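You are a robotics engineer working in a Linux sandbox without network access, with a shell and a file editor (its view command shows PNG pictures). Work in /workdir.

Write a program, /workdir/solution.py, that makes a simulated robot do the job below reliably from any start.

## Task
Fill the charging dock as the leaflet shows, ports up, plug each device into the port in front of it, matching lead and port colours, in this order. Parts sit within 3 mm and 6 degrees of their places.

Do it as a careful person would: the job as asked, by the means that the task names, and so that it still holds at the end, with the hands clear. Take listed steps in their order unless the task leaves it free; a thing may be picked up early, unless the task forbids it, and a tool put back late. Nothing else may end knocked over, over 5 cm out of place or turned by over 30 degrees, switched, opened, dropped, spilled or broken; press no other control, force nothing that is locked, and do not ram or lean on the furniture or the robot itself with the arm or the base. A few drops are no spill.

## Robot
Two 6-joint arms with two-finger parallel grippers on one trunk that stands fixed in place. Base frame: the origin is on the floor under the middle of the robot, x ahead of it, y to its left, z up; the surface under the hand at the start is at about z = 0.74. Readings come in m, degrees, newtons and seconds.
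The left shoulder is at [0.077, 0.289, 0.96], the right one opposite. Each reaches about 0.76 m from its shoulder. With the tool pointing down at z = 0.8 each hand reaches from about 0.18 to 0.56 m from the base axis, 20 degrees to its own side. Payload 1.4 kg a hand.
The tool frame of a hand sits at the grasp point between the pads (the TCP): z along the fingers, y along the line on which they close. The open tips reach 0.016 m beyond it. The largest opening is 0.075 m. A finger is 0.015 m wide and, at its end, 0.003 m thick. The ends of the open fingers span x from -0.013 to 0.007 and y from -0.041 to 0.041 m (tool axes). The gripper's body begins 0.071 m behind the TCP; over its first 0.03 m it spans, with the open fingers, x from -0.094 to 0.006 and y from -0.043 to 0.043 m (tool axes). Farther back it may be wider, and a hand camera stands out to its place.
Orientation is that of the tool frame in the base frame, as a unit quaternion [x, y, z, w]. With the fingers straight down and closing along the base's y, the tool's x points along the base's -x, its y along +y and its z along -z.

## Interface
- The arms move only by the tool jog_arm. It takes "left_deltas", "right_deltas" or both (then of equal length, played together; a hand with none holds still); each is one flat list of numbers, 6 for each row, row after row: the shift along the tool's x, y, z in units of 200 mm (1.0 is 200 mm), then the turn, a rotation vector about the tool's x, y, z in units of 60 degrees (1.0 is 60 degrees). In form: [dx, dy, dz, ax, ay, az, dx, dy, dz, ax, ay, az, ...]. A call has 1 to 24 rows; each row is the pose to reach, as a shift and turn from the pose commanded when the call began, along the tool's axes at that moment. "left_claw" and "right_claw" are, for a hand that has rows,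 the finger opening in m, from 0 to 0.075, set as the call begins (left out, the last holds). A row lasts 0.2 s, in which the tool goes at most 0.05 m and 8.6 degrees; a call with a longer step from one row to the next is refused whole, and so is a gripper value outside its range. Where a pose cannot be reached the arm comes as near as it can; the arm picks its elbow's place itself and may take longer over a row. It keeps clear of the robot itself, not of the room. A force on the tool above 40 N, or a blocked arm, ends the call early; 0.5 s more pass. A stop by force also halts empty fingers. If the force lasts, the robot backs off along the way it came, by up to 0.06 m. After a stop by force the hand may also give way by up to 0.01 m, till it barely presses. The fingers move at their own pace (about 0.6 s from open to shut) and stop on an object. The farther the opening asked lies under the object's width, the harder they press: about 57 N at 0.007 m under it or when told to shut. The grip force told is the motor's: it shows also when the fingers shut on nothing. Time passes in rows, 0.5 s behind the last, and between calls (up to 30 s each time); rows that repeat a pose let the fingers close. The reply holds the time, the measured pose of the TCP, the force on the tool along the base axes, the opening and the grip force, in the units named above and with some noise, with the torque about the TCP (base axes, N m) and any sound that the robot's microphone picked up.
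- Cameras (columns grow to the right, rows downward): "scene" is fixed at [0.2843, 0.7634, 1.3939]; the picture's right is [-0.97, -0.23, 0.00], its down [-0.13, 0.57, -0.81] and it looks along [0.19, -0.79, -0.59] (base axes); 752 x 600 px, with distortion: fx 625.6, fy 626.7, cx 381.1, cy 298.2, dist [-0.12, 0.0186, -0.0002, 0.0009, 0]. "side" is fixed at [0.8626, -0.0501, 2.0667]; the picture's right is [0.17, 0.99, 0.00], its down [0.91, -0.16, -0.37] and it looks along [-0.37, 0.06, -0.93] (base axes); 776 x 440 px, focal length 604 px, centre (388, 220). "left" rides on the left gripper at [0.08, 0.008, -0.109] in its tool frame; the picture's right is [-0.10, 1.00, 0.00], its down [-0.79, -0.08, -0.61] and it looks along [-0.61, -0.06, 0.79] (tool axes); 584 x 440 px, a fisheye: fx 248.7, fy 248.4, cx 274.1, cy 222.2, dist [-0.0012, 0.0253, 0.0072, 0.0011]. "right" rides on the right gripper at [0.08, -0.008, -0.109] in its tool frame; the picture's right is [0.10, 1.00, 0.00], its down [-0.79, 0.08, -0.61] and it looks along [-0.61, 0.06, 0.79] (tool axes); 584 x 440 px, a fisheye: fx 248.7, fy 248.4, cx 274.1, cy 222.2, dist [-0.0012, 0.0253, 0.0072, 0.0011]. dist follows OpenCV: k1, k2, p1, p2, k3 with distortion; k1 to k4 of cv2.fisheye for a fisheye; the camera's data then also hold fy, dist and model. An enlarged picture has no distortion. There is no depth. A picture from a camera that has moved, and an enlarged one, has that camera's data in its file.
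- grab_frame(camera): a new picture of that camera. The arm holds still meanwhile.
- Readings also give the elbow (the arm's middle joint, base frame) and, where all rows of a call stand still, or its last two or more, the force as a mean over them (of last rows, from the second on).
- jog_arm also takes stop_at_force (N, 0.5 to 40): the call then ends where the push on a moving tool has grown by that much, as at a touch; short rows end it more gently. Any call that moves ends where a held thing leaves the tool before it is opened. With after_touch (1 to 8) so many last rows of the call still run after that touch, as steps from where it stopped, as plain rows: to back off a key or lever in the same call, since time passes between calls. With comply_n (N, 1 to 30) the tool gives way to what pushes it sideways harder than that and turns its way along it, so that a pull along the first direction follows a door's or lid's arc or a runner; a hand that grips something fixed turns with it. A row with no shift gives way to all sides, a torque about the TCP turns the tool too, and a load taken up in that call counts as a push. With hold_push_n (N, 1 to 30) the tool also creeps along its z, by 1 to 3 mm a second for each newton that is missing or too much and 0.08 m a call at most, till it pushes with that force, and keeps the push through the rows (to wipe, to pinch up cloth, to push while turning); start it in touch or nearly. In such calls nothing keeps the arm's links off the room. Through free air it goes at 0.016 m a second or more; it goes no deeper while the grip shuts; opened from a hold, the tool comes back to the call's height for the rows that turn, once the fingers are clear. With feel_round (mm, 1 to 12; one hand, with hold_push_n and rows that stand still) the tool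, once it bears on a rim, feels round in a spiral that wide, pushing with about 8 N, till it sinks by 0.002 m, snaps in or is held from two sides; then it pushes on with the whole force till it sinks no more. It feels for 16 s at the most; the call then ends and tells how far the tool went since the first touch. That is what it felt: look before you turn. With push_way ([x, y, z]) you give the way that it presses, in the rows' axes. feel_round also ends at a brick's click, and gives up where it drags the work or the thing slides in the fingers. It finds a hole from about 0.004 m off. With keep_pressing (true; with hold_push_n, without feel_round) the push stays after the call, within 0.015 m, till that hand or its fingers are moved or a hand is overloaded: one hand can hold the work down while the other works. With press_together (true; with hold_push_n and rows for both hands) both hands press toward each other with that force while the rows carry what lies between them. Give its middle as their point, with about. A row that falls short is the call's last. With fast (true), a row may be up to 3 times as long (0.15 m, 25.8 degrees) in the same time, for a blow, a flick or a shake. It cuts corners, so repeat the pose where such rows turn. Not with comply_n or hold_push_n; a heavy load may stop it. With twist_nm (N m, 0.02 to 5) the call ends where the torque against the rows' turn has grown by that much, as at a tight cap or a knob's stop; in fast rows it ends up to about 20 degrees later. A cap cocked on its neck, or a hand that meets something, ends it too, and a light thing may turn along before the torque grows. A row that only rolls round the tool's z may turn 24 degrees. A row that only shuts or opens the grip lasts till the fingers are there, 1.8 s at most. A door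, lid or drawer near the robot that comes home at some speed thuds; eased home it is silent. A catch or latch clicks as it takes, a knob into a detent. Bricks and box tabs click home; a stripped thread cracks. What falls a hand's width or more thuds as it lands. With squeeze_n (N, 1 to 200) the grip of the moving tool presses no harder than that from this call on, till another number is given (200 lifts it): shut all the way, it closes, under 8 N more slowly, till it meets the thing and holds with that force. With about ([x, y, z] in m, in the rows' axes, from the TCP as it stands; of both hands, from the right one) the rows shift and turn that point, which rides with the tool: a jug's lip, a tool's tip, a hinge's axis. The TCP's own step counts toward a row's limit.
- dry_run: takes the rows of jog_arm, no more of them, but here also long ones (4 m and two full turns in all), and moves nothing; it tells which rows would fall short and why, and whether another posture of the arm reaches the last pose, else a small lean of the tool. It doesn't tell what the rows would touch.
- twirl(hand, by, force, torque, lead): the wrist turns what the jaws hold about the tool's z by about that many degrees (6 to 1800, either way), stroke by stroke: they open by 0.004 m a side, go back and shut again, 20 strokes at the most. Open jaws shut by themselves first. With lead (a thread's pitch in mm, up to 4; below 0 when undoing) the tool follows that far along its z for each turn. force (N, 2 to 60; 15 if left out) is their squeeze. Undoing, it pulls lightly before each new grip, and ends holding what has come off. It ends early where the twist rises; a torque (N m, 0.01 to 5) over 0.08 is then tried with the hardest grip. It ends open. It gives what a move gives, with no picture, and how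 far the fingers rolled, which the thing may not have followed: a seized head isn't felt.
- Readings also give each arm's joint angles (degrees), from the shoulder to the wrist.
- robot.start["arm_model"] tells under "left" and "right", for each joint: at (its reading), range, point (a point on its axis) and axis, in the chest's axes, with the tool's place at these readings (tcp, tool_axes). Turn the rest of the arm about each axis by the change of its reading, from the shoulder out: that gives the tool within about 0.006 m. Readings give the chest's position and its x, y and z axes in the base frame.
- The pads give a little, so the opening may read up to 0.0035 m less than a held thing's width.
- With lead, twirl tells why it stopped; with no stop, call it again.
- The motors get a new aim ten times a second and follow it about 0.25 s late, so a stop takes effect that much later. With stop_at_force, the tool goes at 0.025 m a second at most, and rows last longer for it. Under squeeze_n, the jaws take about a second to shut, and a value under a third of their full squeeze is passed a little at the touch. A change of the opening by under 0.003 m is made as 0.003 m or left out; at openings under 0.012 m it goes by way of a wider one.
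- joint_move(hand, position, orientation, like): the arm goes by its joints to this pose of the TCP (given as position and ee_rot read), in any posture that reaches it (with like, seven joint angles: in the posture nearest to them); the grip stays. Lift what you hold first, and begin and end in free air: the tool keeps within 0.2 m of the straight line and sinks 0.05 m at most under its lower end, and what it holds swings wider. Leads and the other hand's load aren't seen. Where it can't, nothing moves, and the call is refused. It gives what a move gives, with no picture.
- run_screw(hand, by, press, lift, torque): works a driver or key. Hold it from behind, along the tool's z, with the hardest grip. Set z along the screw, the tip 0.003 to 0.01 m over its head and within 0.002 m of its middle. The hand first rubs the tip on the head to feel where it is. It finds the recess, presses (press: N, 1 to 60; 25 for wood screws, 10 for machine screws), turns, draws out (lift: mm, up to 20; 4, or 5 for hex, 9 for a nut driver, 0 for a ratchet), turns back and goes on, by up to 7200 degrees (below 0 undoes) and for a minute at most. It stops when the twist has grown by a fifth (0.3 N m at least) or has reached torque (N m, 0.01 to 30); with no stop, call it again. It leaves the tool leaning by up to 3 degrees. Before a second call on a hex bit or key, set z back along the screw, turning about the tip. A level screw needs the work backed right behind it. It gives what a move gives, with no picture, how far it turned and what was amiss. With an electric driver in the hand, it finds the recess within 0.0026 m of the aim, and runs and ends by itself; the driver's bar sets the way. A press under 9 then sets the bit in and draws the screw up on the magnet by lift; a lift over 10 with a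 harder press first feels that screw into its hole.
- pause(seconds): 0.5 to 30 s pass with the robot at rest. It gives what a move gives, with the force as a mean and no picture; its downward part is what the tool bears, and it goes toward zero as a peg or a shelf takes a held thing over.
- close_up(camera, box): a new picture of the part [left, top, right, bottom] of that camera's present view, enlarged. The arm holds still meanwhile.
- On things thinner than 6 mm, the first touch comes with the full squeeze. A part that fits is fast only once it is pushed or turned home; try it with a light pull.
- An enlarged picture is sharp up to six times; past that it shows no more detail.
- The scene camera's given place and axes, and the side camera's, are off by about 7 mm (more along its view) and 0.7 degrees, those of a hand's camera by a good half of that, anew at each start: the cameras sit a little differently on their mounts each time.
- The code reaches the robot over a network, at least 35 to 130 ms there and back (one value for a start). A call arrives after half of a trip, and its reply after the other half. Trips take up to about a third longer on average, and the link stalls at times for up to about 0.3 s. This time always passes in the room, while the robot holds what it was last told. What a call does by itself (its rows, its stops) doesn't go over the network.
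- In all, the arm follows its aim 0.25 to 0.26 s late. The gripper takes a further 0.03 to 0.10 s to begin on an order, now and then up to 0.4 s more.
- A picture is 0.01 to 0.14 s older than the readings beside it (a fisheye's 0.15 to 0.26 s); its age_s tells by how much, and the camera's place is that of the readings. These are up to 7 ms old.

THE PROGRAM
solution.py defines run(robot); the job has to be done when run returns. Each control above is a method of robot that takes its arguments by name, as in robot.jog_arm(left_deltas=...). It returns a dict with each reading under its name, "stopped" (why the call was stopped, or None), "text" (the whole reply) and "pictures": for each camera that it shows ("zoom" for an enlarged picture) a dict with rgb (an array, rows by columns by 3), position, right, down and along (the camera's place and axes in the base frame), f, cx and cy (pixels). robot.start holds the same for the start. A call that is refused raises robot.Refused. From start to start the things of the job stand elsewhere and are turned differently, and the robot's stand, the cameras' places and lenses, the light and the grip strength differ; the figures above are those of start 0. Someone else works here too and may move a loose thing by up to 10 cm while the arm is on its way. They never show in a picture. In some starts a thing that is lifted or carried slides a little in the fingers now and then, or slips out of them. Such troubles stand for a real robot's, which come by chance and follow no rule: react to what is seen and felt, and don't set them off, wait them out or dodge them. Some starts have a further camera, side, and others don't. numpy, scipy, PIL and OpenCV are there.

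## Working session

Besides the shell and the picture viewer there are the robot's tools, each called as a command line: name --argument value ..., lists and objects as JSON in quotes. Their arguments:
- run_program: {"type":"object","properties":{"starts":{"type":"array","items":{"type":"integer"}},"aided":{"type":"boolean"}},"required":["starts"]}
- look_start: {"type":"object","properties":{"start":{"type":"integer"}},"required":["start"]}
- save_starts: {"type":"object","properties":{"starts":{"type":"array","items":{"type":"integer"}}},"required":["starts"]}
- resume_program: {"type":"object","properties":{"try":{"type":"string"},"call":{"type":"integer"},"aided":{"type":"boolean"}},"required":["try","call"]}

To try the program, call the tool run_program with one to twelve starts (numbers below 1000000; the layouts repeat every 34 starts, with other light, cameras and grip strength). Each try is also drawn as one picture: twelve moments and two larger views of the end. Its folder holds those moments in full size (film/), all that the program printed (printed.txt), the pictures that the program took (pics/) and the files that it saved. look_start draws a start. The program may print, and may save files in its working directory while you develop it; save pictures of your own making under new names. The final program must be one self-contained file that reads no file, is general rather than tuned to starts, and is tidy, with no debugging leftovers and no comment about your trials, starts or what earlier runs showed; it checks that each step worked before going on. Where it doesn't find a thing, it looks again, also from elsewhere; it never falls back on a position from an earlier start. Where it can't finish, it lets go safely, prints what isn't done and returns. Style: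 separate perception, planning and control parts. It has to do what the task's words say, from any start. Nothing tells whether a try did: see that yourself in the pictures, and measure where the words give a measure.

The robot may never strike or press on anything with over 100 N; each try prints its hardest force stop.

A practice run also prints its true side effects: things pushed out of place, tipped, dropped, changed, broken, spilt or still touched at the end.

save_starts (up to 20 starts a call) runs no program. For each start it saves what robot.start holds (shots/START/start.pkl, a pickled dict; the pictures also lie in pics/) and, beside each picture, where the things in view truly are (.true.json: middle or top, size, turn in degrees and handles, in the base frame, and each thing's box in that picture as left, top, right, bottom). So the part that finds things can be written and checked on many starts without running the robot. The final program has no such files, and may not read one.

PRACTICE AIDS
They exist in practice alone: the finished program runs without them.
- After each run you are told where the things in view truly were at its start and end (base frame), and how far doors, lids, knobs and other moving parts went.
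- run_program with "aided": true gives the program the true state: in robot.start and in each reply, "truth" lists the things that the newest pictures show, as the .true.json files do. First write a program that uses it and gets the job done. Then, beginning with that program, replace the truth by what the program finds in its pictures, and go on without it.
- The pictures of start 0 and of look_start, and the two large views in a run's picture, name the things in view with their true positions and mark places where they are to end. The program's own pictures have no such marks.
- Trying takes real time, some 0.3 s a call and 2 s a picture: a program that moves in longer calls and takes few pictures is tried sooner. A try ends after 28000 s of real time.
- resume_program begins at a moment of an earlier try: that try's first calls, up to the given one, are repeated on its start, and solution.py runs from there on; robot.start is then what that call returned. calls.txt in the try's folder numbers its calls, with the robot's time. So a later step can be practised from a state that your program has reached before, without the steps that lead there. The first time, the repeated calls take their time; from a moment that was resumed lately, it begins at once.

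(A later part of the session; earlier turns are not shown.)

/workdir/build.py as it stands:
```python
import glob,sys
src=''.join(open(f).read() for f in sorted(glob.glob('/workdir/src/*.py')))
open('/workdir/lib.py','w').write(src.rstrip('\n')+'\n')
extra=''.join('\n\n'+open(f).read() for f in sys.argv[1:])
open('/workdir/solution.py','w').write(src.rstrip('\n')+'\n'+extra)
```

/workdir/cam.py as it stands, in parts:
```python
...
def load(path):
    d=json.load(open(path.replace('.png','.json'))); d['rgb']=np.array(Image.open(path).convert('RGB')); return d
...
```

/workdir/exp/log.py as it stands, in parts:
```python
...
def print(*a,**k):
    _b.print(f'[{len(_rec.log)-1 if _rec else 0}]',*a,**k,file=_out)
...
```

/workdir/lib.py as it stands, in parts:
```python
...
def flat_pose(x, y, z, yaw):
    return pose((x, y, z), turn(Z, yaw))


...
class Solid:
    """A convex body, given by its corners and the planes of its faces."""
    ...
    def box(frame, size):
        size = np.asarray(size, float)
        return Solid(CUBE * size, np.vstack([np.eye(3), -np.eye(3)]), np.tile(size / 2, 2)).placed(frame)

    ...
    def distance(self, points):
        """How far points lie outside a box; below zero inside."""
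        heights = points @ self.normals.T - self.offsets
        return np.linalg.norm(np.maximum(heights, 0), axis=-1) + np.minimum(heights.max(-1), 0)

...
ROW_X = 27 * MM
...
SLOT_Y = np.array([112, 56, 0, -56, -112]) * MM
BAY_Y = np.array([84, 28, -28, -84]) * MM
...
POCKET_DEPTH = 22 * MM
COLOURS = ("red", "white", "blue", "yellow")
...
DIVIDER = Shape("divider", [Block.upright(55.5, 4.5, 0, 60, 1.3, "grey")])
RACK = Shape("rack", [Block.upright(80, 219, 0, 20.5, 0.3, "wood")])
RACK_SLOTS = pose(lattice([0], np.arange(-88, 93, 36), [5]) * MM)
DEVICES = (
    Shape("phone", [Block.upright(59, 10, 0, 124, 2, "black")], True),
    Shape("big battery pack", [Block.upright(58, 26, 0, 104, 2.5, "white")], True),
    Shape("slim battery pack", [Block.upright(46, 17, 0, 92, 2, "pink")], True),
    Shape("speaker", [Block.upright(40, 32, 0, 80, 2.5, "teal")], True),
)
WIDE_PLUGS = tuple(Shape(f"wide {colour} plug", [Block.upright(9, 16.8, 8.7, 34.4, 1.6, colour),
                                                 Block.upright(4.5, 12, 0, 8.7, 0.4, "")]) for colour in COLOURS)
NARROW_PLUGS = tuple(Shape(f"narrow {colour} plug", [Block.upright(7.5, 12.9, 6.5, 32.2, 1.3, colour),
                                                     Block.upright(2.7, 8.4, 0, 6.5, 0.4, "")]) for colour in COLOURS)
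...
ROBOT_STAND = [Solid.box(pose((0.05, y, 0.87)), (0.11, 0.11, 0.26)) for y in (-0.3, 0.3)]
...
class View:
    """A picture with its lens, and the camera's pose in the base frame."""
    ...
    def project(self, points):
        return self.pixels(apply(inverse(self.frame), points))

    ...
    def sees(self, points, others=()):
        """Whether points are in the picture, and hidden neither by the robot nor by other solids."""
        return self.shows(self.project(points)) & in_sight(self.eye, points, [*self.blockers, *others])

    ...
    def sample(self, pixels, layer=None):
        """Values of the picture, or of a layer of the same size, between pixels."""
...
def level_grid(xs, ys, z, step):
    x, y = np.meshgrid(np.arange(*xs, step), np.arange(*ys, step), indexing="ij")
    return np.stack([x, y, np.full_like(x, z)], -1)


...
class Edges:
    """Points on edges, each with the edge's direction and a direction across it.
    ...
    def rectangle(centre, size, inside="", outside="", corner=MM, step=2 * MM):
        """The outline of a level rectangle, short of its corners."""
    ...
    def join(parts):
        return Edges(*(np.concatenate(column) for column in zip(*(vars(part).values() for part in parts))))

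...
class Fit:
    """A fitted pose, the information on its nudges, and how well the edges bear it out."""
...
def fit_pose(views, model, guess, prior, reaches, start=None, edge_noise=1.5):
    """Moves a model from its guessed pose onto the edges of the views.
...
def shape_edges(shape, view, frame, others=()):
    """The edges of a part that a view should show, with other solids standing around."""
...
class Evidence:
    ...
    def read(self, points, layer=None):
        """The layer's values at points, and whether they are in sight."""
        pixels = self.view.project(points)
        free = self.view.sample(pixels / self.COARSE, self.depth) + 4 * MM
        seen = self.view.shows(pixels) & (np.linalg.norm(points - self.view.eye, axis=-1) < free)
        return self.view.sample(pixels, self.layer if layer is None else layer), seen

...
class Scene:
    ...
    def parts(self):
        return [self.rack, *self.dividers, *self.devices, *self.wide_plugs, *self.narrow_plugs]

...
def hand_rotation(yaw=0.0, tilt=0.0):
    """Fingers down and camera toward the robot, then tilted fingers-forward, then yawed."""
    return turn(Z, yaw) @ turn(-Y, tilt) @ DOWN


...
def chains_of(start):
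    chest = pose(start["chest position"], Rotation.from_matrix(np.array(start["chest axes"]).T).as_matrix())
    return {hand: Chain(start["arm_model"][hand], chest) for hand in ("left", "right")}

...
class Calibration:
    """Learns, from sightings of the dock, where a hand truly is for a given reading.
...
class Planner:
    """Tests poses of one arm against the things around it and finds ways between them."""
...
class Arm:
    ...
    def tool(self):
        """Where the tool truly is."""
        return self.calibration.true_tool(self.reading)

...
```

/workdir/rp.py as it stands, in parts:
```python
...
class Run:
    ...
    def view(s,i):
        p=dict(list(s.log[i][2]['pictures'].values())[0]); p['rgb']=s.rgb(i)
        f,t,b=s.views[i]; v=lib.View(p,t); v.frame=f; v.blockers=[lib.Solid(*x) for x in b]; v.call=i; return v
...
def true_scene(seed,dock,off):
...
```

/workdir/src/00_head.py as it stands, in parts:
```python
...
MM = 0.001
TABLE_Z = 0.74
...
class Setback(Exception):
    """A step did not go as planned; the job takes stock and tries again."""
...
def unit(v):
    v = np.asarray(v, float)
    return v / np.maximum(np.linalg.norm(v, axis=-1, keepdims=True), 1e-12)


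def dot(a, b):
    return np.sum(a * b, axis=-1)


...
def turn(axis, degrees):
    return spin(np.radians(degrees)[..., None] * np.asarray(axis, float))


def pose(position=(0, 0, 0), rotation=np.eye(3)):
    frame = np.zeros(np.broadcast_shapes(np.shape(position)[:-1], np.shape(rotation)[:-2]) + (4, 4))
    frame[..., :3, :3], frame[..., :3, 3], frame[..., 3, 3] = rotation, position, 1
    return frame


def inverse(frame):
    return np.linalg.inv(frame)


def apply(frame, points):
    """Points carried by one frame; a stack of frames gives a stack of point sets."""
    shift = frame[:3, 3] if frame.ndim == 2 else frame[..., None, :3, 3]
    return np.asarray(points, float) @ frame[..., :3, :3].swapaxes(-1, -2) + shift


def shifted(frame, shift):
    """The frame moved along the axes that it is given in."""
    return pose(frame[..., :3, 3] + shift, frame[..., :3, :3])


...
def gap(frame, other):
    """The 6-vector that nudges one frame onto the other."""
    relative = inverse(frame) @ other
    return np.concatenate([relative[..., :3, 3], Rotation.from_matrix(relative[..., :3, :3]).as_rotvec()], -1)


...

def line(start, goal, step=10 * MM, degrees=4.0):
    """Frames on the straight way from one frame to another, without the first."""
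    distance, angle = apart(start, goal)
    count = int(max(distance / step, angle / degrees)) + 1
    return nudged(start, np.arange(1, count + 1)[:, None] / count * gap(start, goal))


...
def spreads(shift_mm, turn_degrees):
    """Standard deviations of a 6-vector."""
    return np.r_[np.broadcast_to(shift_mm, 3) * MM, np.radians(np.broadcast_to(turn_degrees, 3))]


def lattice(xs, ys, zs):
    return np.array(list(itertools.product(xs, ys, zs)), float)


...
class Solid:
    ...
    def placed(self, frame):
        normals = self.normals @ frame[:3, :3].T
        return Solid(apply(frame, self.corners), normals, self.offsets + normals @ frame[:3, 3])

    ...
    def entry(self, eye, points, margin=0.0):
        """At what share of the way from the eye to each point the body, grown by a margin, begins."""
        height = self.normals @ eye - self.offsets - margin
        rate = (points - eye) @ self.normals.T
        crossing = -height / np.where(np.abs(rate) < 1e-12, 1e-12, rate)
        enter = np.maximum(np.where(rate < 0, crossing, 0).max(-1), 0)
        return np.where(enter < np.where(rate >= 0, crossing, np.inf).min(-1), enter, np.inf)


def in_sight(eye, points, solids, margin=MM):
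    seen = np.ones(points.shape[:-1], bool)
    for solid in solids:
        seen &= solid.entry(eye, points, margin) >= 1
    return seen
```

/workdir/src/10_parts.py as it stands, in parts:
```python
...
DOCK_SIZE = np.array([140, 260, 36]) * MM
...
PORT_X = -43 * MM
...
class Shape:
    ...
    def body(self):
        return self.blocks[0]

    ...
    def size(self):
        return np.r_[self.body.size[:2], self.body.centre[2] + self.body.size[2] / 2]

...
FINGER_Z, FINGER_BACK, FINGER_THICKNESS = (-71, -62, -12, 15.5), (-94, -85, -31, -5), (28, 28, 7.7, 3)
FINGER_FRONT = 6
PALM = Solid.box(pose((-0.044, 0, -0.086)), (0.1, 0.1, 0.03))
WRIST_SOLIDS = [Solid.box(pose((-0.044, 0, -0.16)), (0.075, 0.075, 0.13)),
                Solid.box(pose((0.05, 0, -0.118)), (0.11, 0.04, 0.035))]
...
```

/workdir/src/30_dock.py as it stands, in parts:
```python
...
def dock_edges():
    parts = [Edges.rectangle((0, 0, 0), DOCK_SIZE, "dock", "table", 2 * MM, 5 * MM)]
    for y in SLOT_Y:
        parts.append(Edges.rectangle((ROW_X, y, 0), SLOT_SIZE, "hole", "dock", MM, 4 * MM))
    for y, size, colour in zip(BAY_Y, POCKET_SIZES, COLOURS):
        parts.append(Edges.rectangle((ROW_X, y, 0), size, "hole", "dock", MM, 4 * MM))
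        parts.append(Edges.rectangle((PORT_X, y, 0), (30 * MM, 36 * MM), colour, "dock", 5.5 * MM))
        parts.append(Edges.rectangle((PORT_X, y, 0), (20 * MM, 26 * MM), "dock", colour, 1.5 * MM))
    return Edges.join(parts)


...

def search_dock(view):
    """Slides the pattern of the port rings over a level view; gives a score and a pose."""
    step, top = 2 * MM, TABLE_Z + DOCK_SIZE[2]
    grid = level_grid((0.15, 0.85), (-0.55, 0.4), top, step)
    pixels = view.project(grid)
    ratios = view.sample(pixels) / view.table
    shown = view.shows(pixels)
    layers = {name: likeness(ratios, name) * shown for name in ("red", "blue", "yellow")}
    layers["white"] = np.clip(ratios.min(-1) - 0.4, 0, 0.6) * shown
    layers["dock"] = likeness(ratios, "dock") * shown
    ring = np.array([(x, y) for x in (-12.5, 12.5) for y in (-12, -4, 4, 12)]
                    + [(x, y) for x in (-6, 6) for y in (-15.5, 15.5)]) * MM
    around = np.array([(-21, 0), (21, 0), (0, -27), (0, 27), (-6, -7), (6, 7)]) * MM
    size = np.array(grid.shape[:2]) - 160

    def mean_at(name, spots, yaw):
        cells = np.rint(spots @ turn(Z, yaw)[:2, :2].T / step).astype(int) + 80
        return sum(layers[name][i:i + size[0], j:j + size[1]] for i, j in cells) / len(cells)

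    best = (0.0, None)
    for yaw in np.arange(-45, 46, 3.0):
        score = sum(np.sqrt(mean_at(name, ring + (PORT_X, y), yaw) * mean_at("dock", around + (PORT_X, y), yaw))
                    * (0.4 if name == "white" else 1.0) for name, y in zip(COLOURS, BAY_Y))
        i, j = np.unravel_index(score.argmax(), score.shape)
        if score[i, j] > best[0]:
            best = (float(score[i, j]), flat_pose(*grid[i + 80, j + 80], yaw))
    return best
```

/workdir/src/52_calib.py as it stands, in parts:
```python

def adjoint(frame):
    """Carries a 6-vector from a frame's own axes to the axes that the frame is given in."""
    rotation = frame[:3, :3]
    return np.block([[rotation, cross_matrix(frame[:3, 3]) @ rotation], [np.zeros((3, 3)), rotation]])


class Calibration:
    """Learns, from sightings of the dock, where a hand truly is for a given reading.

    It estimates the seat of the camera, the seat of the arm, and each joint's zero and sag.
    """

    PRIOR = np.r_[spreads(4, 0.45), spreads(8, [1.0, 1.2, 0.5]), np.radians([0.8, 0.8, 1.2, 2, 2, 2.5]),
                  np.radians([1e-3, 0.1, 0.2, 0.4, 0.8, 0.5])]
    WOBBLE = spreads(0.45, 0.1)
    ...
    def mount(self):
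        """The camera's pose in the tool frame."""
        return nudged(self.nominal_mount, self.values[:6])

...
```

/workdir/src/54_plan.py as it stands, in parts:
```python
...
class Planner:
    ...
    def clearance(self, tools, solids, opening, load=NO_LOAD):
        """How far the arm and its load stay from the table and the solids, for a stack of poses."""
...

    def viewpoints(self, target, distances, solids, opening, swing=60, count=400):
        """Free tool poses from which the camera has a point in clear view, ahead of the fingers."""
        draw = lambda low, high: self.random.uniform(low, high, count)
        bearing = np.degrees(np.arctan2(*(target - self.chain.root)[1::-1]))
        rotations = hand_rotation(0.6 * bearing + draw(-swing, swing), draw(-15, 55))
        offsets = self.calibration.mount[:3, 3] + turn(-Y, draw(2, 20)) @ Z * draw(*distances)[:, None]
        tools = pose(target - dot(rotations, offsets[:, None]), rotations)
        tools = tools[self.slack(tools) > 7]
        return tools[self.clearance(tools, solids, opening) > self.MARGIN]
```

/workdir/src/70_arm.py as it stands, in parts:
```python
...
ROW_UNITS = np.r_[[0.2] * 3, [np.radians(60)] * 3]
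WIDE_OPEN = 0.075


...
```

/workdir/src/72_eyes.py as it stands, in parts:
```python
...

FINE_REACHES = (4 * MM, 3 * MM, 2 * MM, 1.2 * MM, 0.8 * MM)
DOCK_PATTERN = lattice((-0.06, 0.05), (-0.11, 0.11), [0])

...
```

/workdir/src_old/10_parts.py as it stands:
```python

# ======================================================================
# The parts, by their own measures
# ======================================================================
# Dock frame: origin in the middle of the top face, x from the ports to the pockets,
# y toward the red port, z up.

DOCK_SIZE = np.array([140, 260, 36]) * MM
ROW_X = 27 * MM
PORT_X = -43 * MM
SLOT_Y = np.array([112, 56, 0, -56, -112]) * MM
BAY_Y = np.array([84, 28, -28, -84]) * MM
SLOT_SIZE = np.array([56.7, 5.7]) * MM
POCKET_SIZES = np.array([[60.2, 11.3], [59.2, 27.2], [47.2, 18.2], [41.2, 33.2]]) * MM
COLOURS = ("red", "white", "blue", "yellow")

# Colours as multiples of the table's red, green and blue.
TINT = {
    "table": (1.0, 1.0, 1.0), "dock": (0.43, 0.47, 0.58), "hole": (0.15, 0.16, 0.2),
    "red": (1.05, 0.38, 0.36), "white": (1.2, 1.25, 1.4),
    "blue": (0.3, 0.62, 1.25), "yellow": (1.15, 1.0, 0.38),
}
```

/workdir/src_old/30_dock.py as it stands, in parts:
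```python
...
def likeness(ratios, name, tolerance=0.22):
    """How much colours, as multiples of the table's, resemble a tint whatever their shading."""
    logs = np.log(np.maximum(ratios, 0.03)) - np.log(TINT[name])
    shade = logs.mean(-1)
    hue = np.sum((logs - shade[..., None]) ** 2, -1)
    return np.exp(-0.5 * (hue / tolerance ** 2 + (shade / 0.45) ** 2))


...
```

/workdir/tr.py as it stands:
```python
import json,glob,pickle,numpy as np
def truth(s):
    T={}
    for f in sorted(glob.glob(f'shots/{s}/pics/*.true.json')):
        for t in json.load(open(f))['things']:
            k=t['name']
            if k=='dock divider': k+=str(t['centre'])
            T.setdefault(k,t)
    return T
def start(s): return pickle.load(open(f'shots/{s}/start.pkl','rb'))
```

View /workdir/pics/a.png

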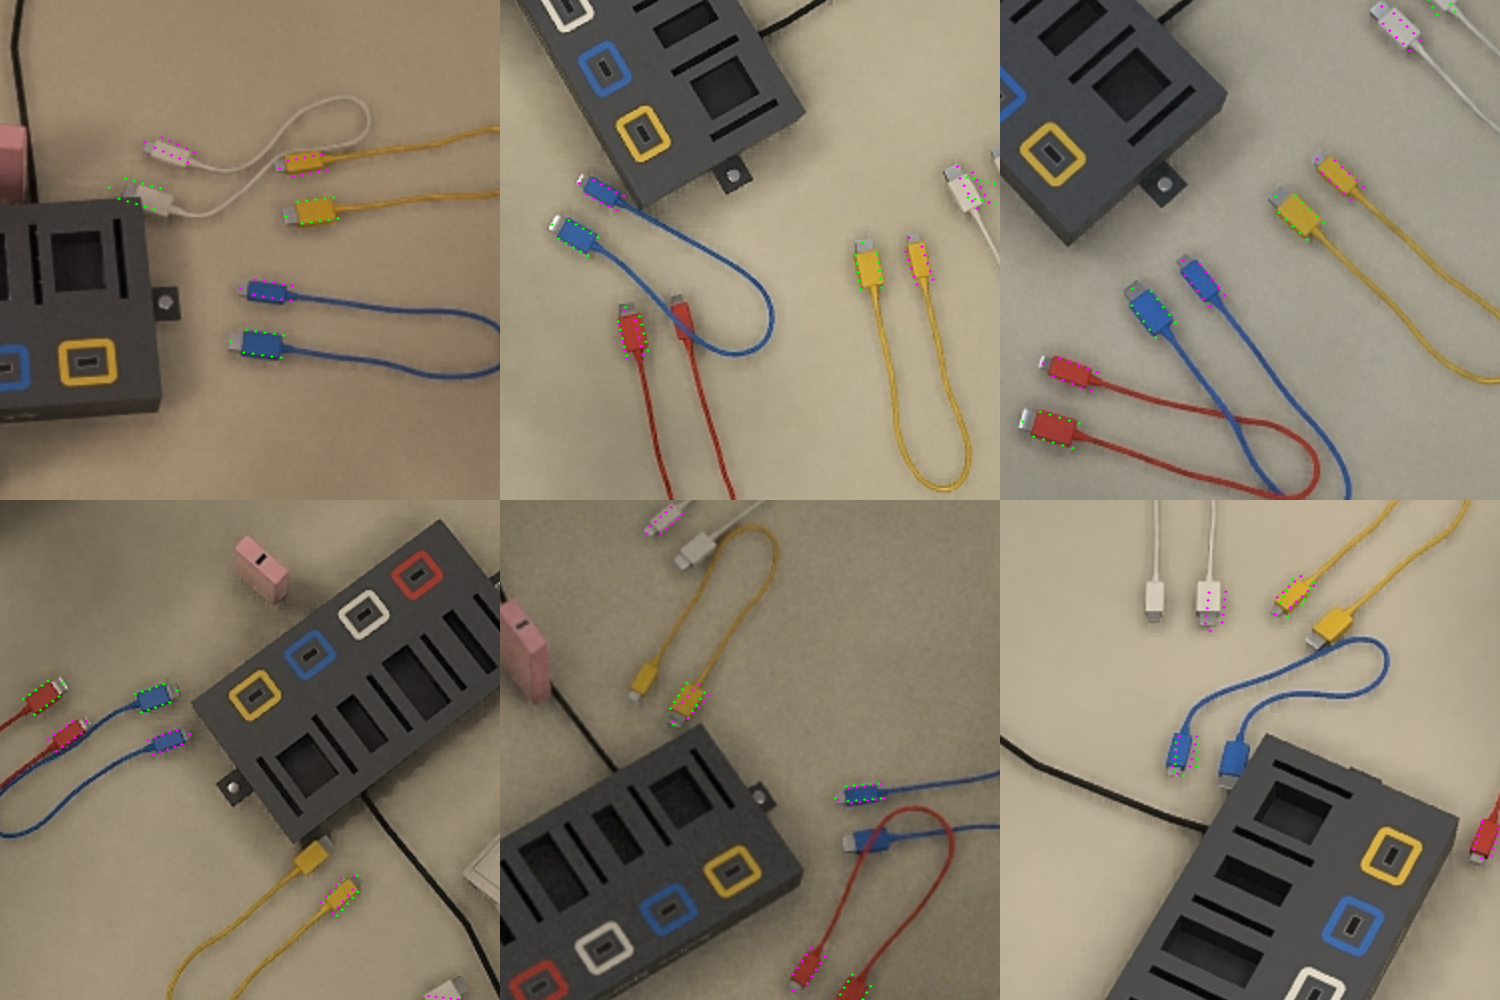

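```bash
cd /workdir && cat > src/36_fit.py <<'EOF'


# ======================================================================
# Perception: measuring a part whose pose is roughly known
# ======================================================================

FINE_REACHES = (4 * MM, 3 * MM, 2 * MM, 1.2 * MM, 0.8 * MM)


def fit_part(views, shape, guess, pivot, prior, others, reaches=FINE_REACHES):
    """Fits a part's edges. `prior` tells how far it may shift and turn along the axes of the `pivot` frame."""
    inside = inverse(pivot) @ guess
    fit = fit_pose(views, lambda view, frame: shape_edges(shape, view, frame @ inside, others).placed(inside),
                   pivot, prior, reaches)
    carry = adjoint(inside)
    return Fit(fit.frame @ inside, carry.T @ fit.information @ carry, fit.support, fit.count)


def fit_resting(views, shape, guess, others, shift_mm=6.0, lean_degrees=0.7, reaches=(7 * MM, *FINE_REACHES)):
    """Fits a part that may have moved on its support."""
    prior = spreads([shift_mm, shift_mm, 0.7 + lean_degrees / 2], [lean_degrees, lean_degrees, shift_mm])
    return fit_part(views, shape, guess, pose(apply(guess, shape.body.centre)), prior, others, reaches)


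def colour_share(views, shape, frame, others):
    """How much of what the views show of a part's place has the part's colour."""
    block = shape.body
    points = apply(frame, block.centre + lattice(*[(-0.3, -0.1, 0.1, 0.3)] * 3) * block.size)
    ratios = np.vstack([view.sample(view.project(points[view.sees(points, others)])) / view.table for view in views])
    return float(np.mean(likeness(ratios, block.tint) > 0.08 + likeness(ratios, "table"))) if len(ratios) else 0.0


def anchor(view, edges, frame, others):
    """Moves a view so that a thing of known place shows where it belongs. Tells whether that worked."""
    edges = edges[view.sees(apply(frame, edges.points), others)]
    if len(edges.points) < 25:
        return False
    middle = pose(apply(frame, edges.points.mean(0)))
    model = edges.placed(inverse(middle) @ frame)
    fit = fit_pose([view], lambda *_: model, middle, spreads(2.0, 0.3), FINE_REACHES)
    print("   anchor", round(fit.support, 2), fit.count, gap(middle, fit.frame) * U)
    if fit.support > 0.45:
        view.frame = middle @ inverse(fit.frame) @ view.frame
    return fit.support > 0.45
EOF
python3 - <<'EOF'
p='/workdir/src/52_calib.py'; s=open(p).read()
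old=s[s.index('def adjoint'):s.index('class Calibration')]
s=s.replace(old,'\n'); open(p,'w').write(s)
p='/workdir/src/00_head.py'; s=open(p).read()
s=s.replace('def line(start',old+'def line(start'); open(p,'w').write(s)
p='/workdir/src/30_dock.py'; s=open(p).read()
s=s.replace('''def search_dock(view):
    """Slides the pattern of the port rings over a level view; gives a score and a pose."""
    step, top = 2 * MM, TABLE_Z + DOCK_SIZE[2]''','''def search_dock(view, rise=0.0):
    """Slides the pattern of the port rings over a level view; gives a score and a pose."""
    step, top = 2 * MM, TABLE_Z + DOCK_SIZE[2] + rise''')
s=s.replace('''Edges.rectangle((0, 0, 0), DOCK_SIZE, "dock", "table", 2 * MM, 5 * MM)''','''Edges.rectangle((0, 0, 0), DOCK_SIZE, corner=2 * MM, step=5 * MM)''')
s=s.replace('''        parts.append(Edges.rectangle((PORT_X, y, 0), (20''','''        parts.append(Edges.rectangle((PORT_X, y, 0), (20''')
open(p,'w').write(s)
p='/workdir/src/54_plan.py'; s=open(p).read()
old=s[s.index('    def viewpoints('):]
new='''    def viewpoints(self, target, distances, solids, opening, elevation):
        """Free tool poses from which the camera looks down on a point, ahead of the fingers."""
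        count = 2500
        draw = lambda low, high: self.random.uniform(low, high, count)
        bearing = np.degrees(np.arctan2(*(target - self.chain.root)[1::-1]))
        rotations = turn(Z, bearing) @ turn(X, draw(-30, 30)) @ hand_rotation(draw(-85, 85) - 0.4 * bearing, draw(-20, 55))
        sights = dot(rotations, (turn(-Y, draw(-2, 22)) @ Z)[:, None])
        eyes = target - sights * draw(*distances)[:, None]
        tools = pose(eyes - rotations @ self.calibration.mount[:3, 3], rotations)
        tools = tools[(self.slack(tools) > 7) & (-sights[:, 2] > np.sin(np.radians(elevation)))][:400]
        return tools[self.clearance(tools, solids, opening) > self.MARGIN] if len(tools) else tools
'''
s=s.replace(old,new); open(p,'w').write(s)
EOF
cat > src/56_grip.py <<'EOF'


# ======================================================================
# Planning: grips and the way of a part to its goal
# ======================================================================

PAD = np.array([0, 0, 8 * MM])
FINGERTIP = np.array([(-5, 0, 15.5), (6, 0, 15.5)]) * MM
HALF_TURNS = pose(rotation=turn(Z, np.array([0.0, 180.0])))
STAND_OFF = 35 * MM


@dataclass
class Grip:
    """The tool's pose in a part's frame, and the part's width between the pads."""
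    tool: np.ndarray
    width: float
    fee: float = 0.0

    @property
    def opening(self):
        return min(self.width + 16 * MM, WIDE_OPEN)


def grips_of(shape):
    """Grips on a part's upper end. The steeply tilted ones also take it when it lies on the table."""
    grips = []
    for yaw, tilt in itertools.product((0, 90, 180, 270), (-45, -25, -12, 0, 10, 20, 30, 40, 53)):
        rotation, forward = hand_rotation(yaw, tilt), turn(Z, yaw) @ X * np.sign(tilt)
        point = (shape.size[2] - min(14 * MM, 0.35 * shape.size[2])) * Z - rotation @ PAD
        if abs(tilt) > 42:
            beyond = np.max((point + FINGERTIP @ rotation.T) @ forward) - np.abs(forward) @ shape.size / 2 + 1.2 * MM
            point = point - max(beyond, 0) * forward
        edgewise = yaw % 180 == 90
        fee = 1.5 * edgewise + 0.5 * (tilt < 0) + abs(tilt - 15) / 80
        grips.append(Grip(pose(point, rotation), shape.size[1 - edgewise], fee))
    return grips


def way_out(frames, tools):
    """The direction in which open fingers leave a part: backward if it stands, upward if it lies."""
    closing = tools[..., :3, 1]
    return np.where(frames[..., 2, 2:3] > 0.8, -tools[..., :3, 2], unit(Z - closing * closing[..., 2:]))


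@dataclass(eq=False)
class Place:
    """Where a part can be left: on the table, or `depth` deep in a `host`, the dock or another part."""
    frame: np.ndarray
    depth: float = 0.0
    host: Part = None
    fee: float = 0.0


class Itinerary:
    """The cheapest chain of grips and stopovers by which the arms bring a part to a goal."""

    MOVE_FEE = 4.0

    def __init__(self, part, goals, stopovers, planners, obstacles):
        self.part, self.planners, self.obstacles = part, planners, obstacles
        self.places, self.grips = goals + stopovers, grips_of(part.shape)
        self.ways = list(itertools.product(range(len(planners)), self.grips))
        self.fees = np.array([place.fee for place in self.places])
        self.efforts = np.array([self.efforts_at(self.places, hand, grip).min(1) for hand, grip in self.ways]).T
        self.to_go = np.where(np.arange(len(self.places)) < len(goals), self.fees, np.inf)
        for _ in range(3):
            self.to_go = np.minimum(self.to_go, self.fees + np.min(self.efforts + self.onward(), 1))

    def onward(self):
        """What is left to pay once the part is held, for each hand and grip."""
        return self.MOVE_FEE + np.min(self.efforts + self.to_go[:, None], 0)

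    def efforts_at(self, places, hand, grip):
        """How awkward a grip is at each place, either way round; infinite where it can't be done."""
        planner = self.planners[hand]
        frames = np.array([place.frame for place in places])[:, None] @ HALF_TURNS
        rises = np.array([place.depth + 25 * MM for place in places])[:, None, None] * Z
        tools = frames @ grip.tool
        poses = np.array([tools, shifted(tools, rises), shifted(tools, STAND_OFF * way_out(frames, tools))])
        slack = planner.slack(poses).min(0)
        efforts, reached = np.full(slack.shape, np.inf), slack > 3
        if reached.any():
            room = planner.clearance(poses[:, reached].reshape(-1, 4, 4), self.obstacles, grip.opening).reshape(3, -1).min(0)
            eyes = (tools[reached] @ planner.calibration.mount)[:, :3, 3]
            spots = (frames[..., :3, 3] + rises - 22 * MM * Z)[reached]
            hidden = ~in_sight(eyes, spots, self.obstacles, 0.0)
            efforts[reached] = np.where(room > 0.3 * MM, grip.fee + 6 / slack[reached] + 2 / (1 + np.abs(room) / MM) + hidden, np.inf)
        return efforts

    def best_grip(self, depth):
        """The cost of the whole way, and the hand and grip to begin it with, by the part's present pose."""
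        here = [Place(self.part.frame, depth)]
        onward = self.onward()
        costs = np.array([self.efforts_at(here, *way)[0] + rest if rest < np.inf else [rest] * 2
                          for way, rest in zip(self.ways, onward)])
        way, half_turn = np.unravel_index(costs.argmin(), costs.shape)
        hand, grip = self.ways[way]
        return costs.min(), hand, Grip(HALF_TURNS[half_turn] @ grip.tool, grip.width, grip.fee)

    def best_place(self, hand, grip, shunned=()):
        """Where to take the part as it is held now, and its pose there."""
        costs = self.efforts_at(self.places, hand, grip) + np.minimum(self.to_go, 100 + self.fees)[:, None]
        costs[[place in shunned for place in self.places]] = np.inf
        index, half_turn = np.unravel_index(costs.argmin(), costs.shape)
        if np.isinf(costs.min()):
            raise Setback(f"nowhere to put the {self.part.shape.name}")
        return self.places[index], self.places[index].frame @ HALF_TURNS[half_turn]
EOF
python3 - <<'EOF'
p='/workdir/src/00_head.py'; s=open(p).read()
s=s.replace('''        height = self.normals @ eye - self.offsets - margin''','''        height = eye @ self.normals.T - self.offsets - margin''')
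open(p,'w').write(s)
p='/workdir/src/70_arm.py'; s=open(p).read()
s=s.replace("WIDE_OPEN = 0.075\n",""); open(p,'w').write(s)
p='/workdir/src/10_parts.py'; s=open(p).read()
s=s.replace("FINGER_FRONT = 6\n","FINGER_FRONT = 6\nWIDE_OPEN = 0.075\n"); open(p,'w').write(s)
p='/workdir/src/72_eyes.py'; s=open(p).read()
s=s.replace("FINE_REACHES = (4 * MM, 3 * MM, 2 * MM, 1.2 * MM, 0.8 * MM)\n",""); open(p,'w').write(s)
EOF
python3 build.py; python3 -c "
import pickle; d=pickle.load(open('docks.pkl','rb')); print(type(d),len(d)); print(d[0] if not isinstance(d,dict) else list(d.items())[0])"
```

```text
<class 'dict'> 34
(0, array([ 0.47341119, -0.05949606,  0.77737079, -0.3725038 ]))
```

```bash
cd /workdir && python3 - <<'EOF'
p='/workdir/src/56_grip.py'; s=open(p).read()
old=s[s.index('@dataclass(eq=False)\nclass Place'):s.index('class Itinerary')]
s=s.replace(old,'')
s=s.replace("def best_grip(self, depth):","def best_grip(self):").replace("here = [Place(self.part.frame, depth)]","here = [Place(self.part.frame, self.part.depth)]")
open(p,'w').write(s)
EOF
cat > src/40_scene.py <<'EOF'


# ======================================================================
# Perception: what is known of the table
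# ======================================================================

UNEXPLORED = Solid.box(pose((0.5, 0, 0.81)), (0.64, 1.2, 0.15))
TABLE_AREA = np.array([(0.17, -0.66), (0.8, 0.62)])


@dataclass(eq=False)
class Place:
    """Where a part can be left: on the table, or `depth` deep in its `host`. A deep place without one is in the dock."""
    frame: np.ndarray
    depth: float = 0.0
    host: "Part" = None
    fee: float = 0.0


@dataclass(eq=False)
class Part:
    """A loose thing. It has no frame while it is lost or held, and no place unless it was left in one."""
    shape: Shape
    frame: np.ndarray = None
    place: Place = None

    @property
    def middle(self):
        return apply(self.frame, self.shape.body.centre)

    @property
    def depth(self):
        return self.place.depth if self.place else 0.0

    @property
    def solid(self):
        return self.shape.solid(self.frame)


class Scene:
    """The dock and the parts, in a base frame that is pinned to the dock."""

    def __init__(self):
        self.dock, self.slots, self.pockets, self.ports, self.rack_slots = None, [], [], [], []
        self.rack = Part(RACK)
        self.dividers = [Part(DIVIDER) for _ in SLOT_Y]
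        self.devices = [Part(shape) for shape in DEVICES]
        self.wide_plugs = [Part(shape) for shape in WIDE_PLUGS]
        self.narrow_plugs = [Part(shape) for shape in NARROW_PLUGS]
        self.parts = [self.rack, *self.dividers, *self.devices, *self.wide_plugs, *self.narrow_plugs]
        self.cells = level_grid(*TABLE_AREA.T, TABLE_Z, 4 * MM)
        self.bare = np.zeros(self.cells.shape[:2], bool)

    def set_dock(self, frame):
        self.dock = frame
        self.slots, self.pockets, self.ports = (
            [Place(frame @ pose((x, y, -depth)), depth) for y in ys]
            for x, ys, depth in ((ROW_X, SLOT_Y, POCKET_DEPTH), (ROW_X, BAY_Y, POCKET_DEPTH), (PORT_X, BAY_Y, WIDE_PLUGS[0].tip)))

    def set_rack(self, frame):
        self.rack.frame = frame
        self.rack_slots = [Place(frame @ slot, RACK.size[2] - slot[2, 3], self.rack) for slot in RACK_SLOTS]

    def empty(self, places):
        return [place for place in places if not any(part.place is place for part in self.parts)]

    def solids(self, *without):
        """Everything of known place, but for some parts."""
        solids = [part.solid for part in self.parts if part.frame is not None and part not in without]
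        if self.dock is not None:
            solids.append(Solid.box(self.dock @ pose(-DOCK_SIZE[2] / 2 * Z), DOCK_SIZE))
        return solids + ROBOT_STAND

    def obstacles(self, *without):
        """What an arm has to keep clear of: while a tall part is missing, that is the whole table."""
        missing = any(part.frame is None for part in self.devices if part not in without)
        return self.solids(*without) + [UNEXPLORED] * missing

    def note_bare(self, view):
        """Keeps track of where nothing lies on the table."""
        ratios = cv2.GaussianBlur(view.image, (0, 0), 0.8) / view.table
        other = np.max([likeness(ratios, name) for name in (*COLOURS, "black")], 0)
        bare = view.sample(view.project(self.cells), (other < 0.1 + 1.5 * likeness(ratios, "table")).astype(np.float32))
        seen = view.sees(self.cells, self.solids())
        self.bare[seen] = bare[seen] > 0.5

    def free_spots(self, part, room):
        """Points of the table with nothing else within some distance."""
        free = self.bare.copy()
        if part.frame is not None:
            free |= part.solid.distance(self.cells + 3 * MM * Z) < 8 * MM
        for solid in self.solids(part):
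            free &= solid.distance(self.cells + 3 * MM * Z) > 6 * MM
        free = ndimage.binary_closing(free, np.ones((1, 1)))
        spots = ndimage.distance_transform_edt(np.pad(free, 1), 4 * MM)[1:-1, 1:-1] > room
        return self.cells[::7, ::7][spots[::7, ::7]]
EOF
python3 - <<'EOF'
p='/workdir/src/10_parts.py'; s=open(p).read()
s=s.replace('''    @property
    def is_plug(self):
        return len(self.blocks) > 1
''','''    @property
    def is_plug(self):
        return len(self.blocks) > 1

    @property
    def tip(self):
        """The length of a plug's metal end."""
        return self.blocks[1].size[2]
''')
open(p,'w').write(s)
p='/workdir/src/40_scene.py'; s=open(p).read()
s=s.replace("        free = ndimage.binary_closing(free, np.ones((1, 1)))\n",""); open(p,'w').write(s)
EOF
cat > src/58_places.py <<'EOF'


def standing_places(scene, part):
    """Places on the table where a device can wait for another grip."""
    spots = scene.free_spots(part, part.shape.size[0] / 2 + 14 * MM)
    spots = spots[(spots[:, 0] > 0.25) & (spots[:, 0] < 0.56) & (np.abs(spots[:, 1]) < 0.42)]
    spots = spots[np.argsort(np.linalg.norm(spots[:, :2] - (0.34, 0), axis=1))[:90:2]]
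    return [Place(flat_pose(*spot, yaw), fee=1.0) for spot in spots for yaw in (0, 45, 90, 135)]
EOF
python3 build.py; cat > an15.py <<'EOF'
from rp import *
from lib import *
from tr import *
import time,sys
D=pickle.load(open('docks.pkl','rb'))
def planners(s):
    st=start(s); C=chains_of(st); P=[]
    for h in C:
        K=Calibration(C[h],inverse(C[h].tool)@View(st['pictures'][h]).told); P.append(Planner(C[h],K))
    return P
def scene(s):
    d=D[s]; dock=flat_pose(d[0],d[1],.776,d[3]); S=true_scene(s,dock,(0,0)); S.set_dock(dock); S.set_rack(S.rack.frame)
    for p,pl in zip([S.devices[0]]+S.dividers,S.rack_slots): p.place=pl
    S.bare[:]=S.cells[...,1]>d[1]-.1
    return S
def desc(g):
    R=g.tool[:3,:3]; return f"{'E' if abs(R[0,1])>.5 else ''}{np.degrees(np.arcsin(-R[2,0]*-1)):.0f}"
def deliver(S,P,part,goals,stops,out):
    for k in range(4):
        it=Itinerary(part,goals,stops(),P,S.solids(part)); c,h,g=it.best_grip()
        if np.isinf(c): return False
        pl,F=it.best_place(h,g); out.append(f"{'LR'[h]}{desc(g)}"); part.frame=F; part.place=pl
        if pl in goals: return True
if __name__=='__main__':
  for s in range(int(sys.argv[1]),34,2):
    t0=time.time(); P=planners(s); S=scene(s); res=[]
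    for p in S.wide_plugs+S.narrow_plugs: p.frame=None
    for goal,d in zip(S.slots[::-1],S.dividers[::-1]):
        o=[]; ok=deliver(S,P,d,[goal],lambda:[p for p in S.empty(S.slots+S.rack_slots[1:]) if p is not goal],o); res.append('>'.join(o)+('' if ok else '!FAIL'))
    res.append('|')
    for goal,d in zip(S.pockets[::-1],S.devices[::-1]):
        if d.frame is None: res.append('?'); continue
        o=[]; ok=deliver(S,P,d,[goal],lambda:standing_places(S,d),o); res.append('>'.join(o)+('' if ok else '!FAIL'))
    print(s,np.round(D[s][:2],2),*res,int(time.time()-t0),flush=True)
EOF
export OMP_NUM_THREADS=1; (python3 an15.py 0 > /tmp/o0 & python3 an15.py 1 > /tmp/o1; wait); cat /tmp/o0 /tmp/o1 | sort -n
```

```text
Still running in the background as job /tmp/bash_jobs.1000/09453b41b886 (pid 3634).
```

```bash
cd /workdir; cat /tmp/o0 /tmp/o1 | sort -n; ps aux | grep an15 | head -3
```

```text
0 [ 0.47 -0.06] L-20>R-20 L-40 L-30 L-20 LE-40 | L-20>RE-10 L-40 L-30 L-30 48
1 [ 0.48 -0.  ] L-53 L-40 L-30 L-20 LE-20 | RE-40 RE-30 L-30 L-20 39
2 [ 0.48 -0.  ] L-53 L-30 L-20 L-20 LE-10 | LE-40 L-30 L-20 L-20 36
3 [ 0.48 -0.05] L-53 L-40 L-30 L-20 LE-20 | L-20>RE-10 R-40 R-30 L-20 43
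4 [ 0.46 -0.1 ] L-20>R-20 L-53 L-40 L-30 LE-20 | RE-10 RE-30 L-53 L-30 41
5 [ 0.52 -0.2 ] R-53 R-40 R-30 R-30 LE-40>R-30 | R-40>RE-10 L-20>R-20 R-20 R-30 64
6 [ 0.47 -0.2 ] R-40 R-30 R-20 R-20 RE0 | L-20>RE-10 R-30 R-40 R-20 50
7 [ 0.48 -0.15] L-30>R-20 L-30>R-20 L-53 L-40 LE-40 | L-30>RE-10 R-30 R-20 R-30 54
8 [ 0.47 -0.13] L-30>R-20 L-30>R-20 L-53 L-40 LE-30 | !FAIL L-53 RE-30 L-40 43
9 [ 0.48 -0.11] L-20>R-30 L-20>R-30 L-53 L-30 LE-40 | RE-40 R-20 L-40 L-40 40
10 [ 0.48 -0.  ] L-53 L-30 L-20 L-20 LE-40 | RE-30 L-20>R-20 L-30 L-20 44
11 [0.48 0.  ] L-40 L-30 L-20 L-20 LE-10>L-20 | LE-20>RE-10 L-53 L-30 L-20 39
12 [ 0.53 -0.1 ] L-40>R-30 L-40>R-30 L-40>R-30 L-40 LE-40>L-30 | !FAIL R-20 R-30 L-40 42
13 [ 0.48 -0.1 ] L-20>R-30 L-20>R-30 L-20>R-30 L-30 LE-30 | RE-10 R-20 L-40 L-40 43
14 [ 0.48 -0.1 ] L-20>R-30 L-53 L-40 L-30 LE-40 | RE-10 R-40 LE-53 L-30 41
15 [ 0.53 -0.09] L-30>R-40 L-53>R-20 L-53 L-30>R-30 LE-40>L-30 | L-20>RE0 R-20 R-30 L-40 54
16 [ 0.47 -0.1 ] L-20>R-30 L-20>R-30 LE-40 L-30 LE-20 | RE0 R-40 R-40 L-30 43
17 [ 0.47 -0.04] L-53 L-40 L-30 L-20 LE-20 | L0>RE-10 LE-40 L-40 L-20 49
18 [ 0.48 -0.  ] L-40 L-30 L-20 L-20 LE-40 | LE-40 L-30 L-30 L-20 30
19 [ 0.48 -0.09] L-30>R-20 L-53 L-40 R-20 LE-40 | L-20>RE-10 R-30 L-40 L-30 47
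20 [0.48 0.  ] L-53 L-30 L-20 L-20 LE-20 | !FAIL LE-40 L-30 L-20 31
21 [0.48 0.  ] L-53 L-40 L-30 L-20 LE-10 | LE-40 R-20 R-40 L-20 37
22 [ 0.48 -0.1 ] L-20>R-30 L-53 L-40 L-30 LE-20 | RE-10 L-53 R-20 L-30 42
23 [ 0.48 -0.1 ] L-30>R-20 L-53 L-40 L-30 LE-20 | L-20>RE-10 L-53 L-40 R-30 52
24 [ 0.49 -0.  ] L-20>R-40 L-40 L-30 L-20 LE-20 | RE-40 L-30 L-30 L-20 35
25 [ 0.47 -0.05] L-53 L-40 L-30 L-20 LE-20 | R-40>RE-10 L-40 L-30 L-20 43
26 [ 0.48 -0.15] R-53 R-53 R-40 R-40 LE-40 | L-30>RE-10 L-20>R-20 R-20 R-30 64
27 [ 0.47 -0.1 ] L-30>R-20 L-30>R-20 L-30>R-20 L-30 LE-20 | L-20>RE-10 R-10 R-20 L-30 51
28 [ 0.52 -0.1 ] L-40>R-30 R-53 R-53 R-40 LE-40 | L-20>RE-10 L-53 RE-53 R-40 53
29 [ 0.48 -0.1 ] L-20>R-30 L-53 L-40 L-30 LE-30 | L-20>RE-10 R-30 R-20 L-30 51
30 [ 0.47 -0.  ] L-40 L-30 L-20 L-20 LE-10 | LE-40 L-30 L-20 L-20 34
31 [ 0.47 -0.14] L-30>R-20 L-30>R-20 LE-53 R-40 LE-40 | L-20>RE-10 R-20 R-20 R-30 51
32 [ 0.48 -0.1 ] L-20>R-30 L-53 L-40 L-30 LE-40>L-20 | RE-10 R-30 L-40 L-30 43
33 [ 0.48 -0.01] L-53 L-30 L-30 L-20 LE-10 | L-20>RE-10 LE-40 L-30 L-20 48
agent     3669  0.0  0.0   4320  2648 ?        S    22:12   0:00 grep an15
```

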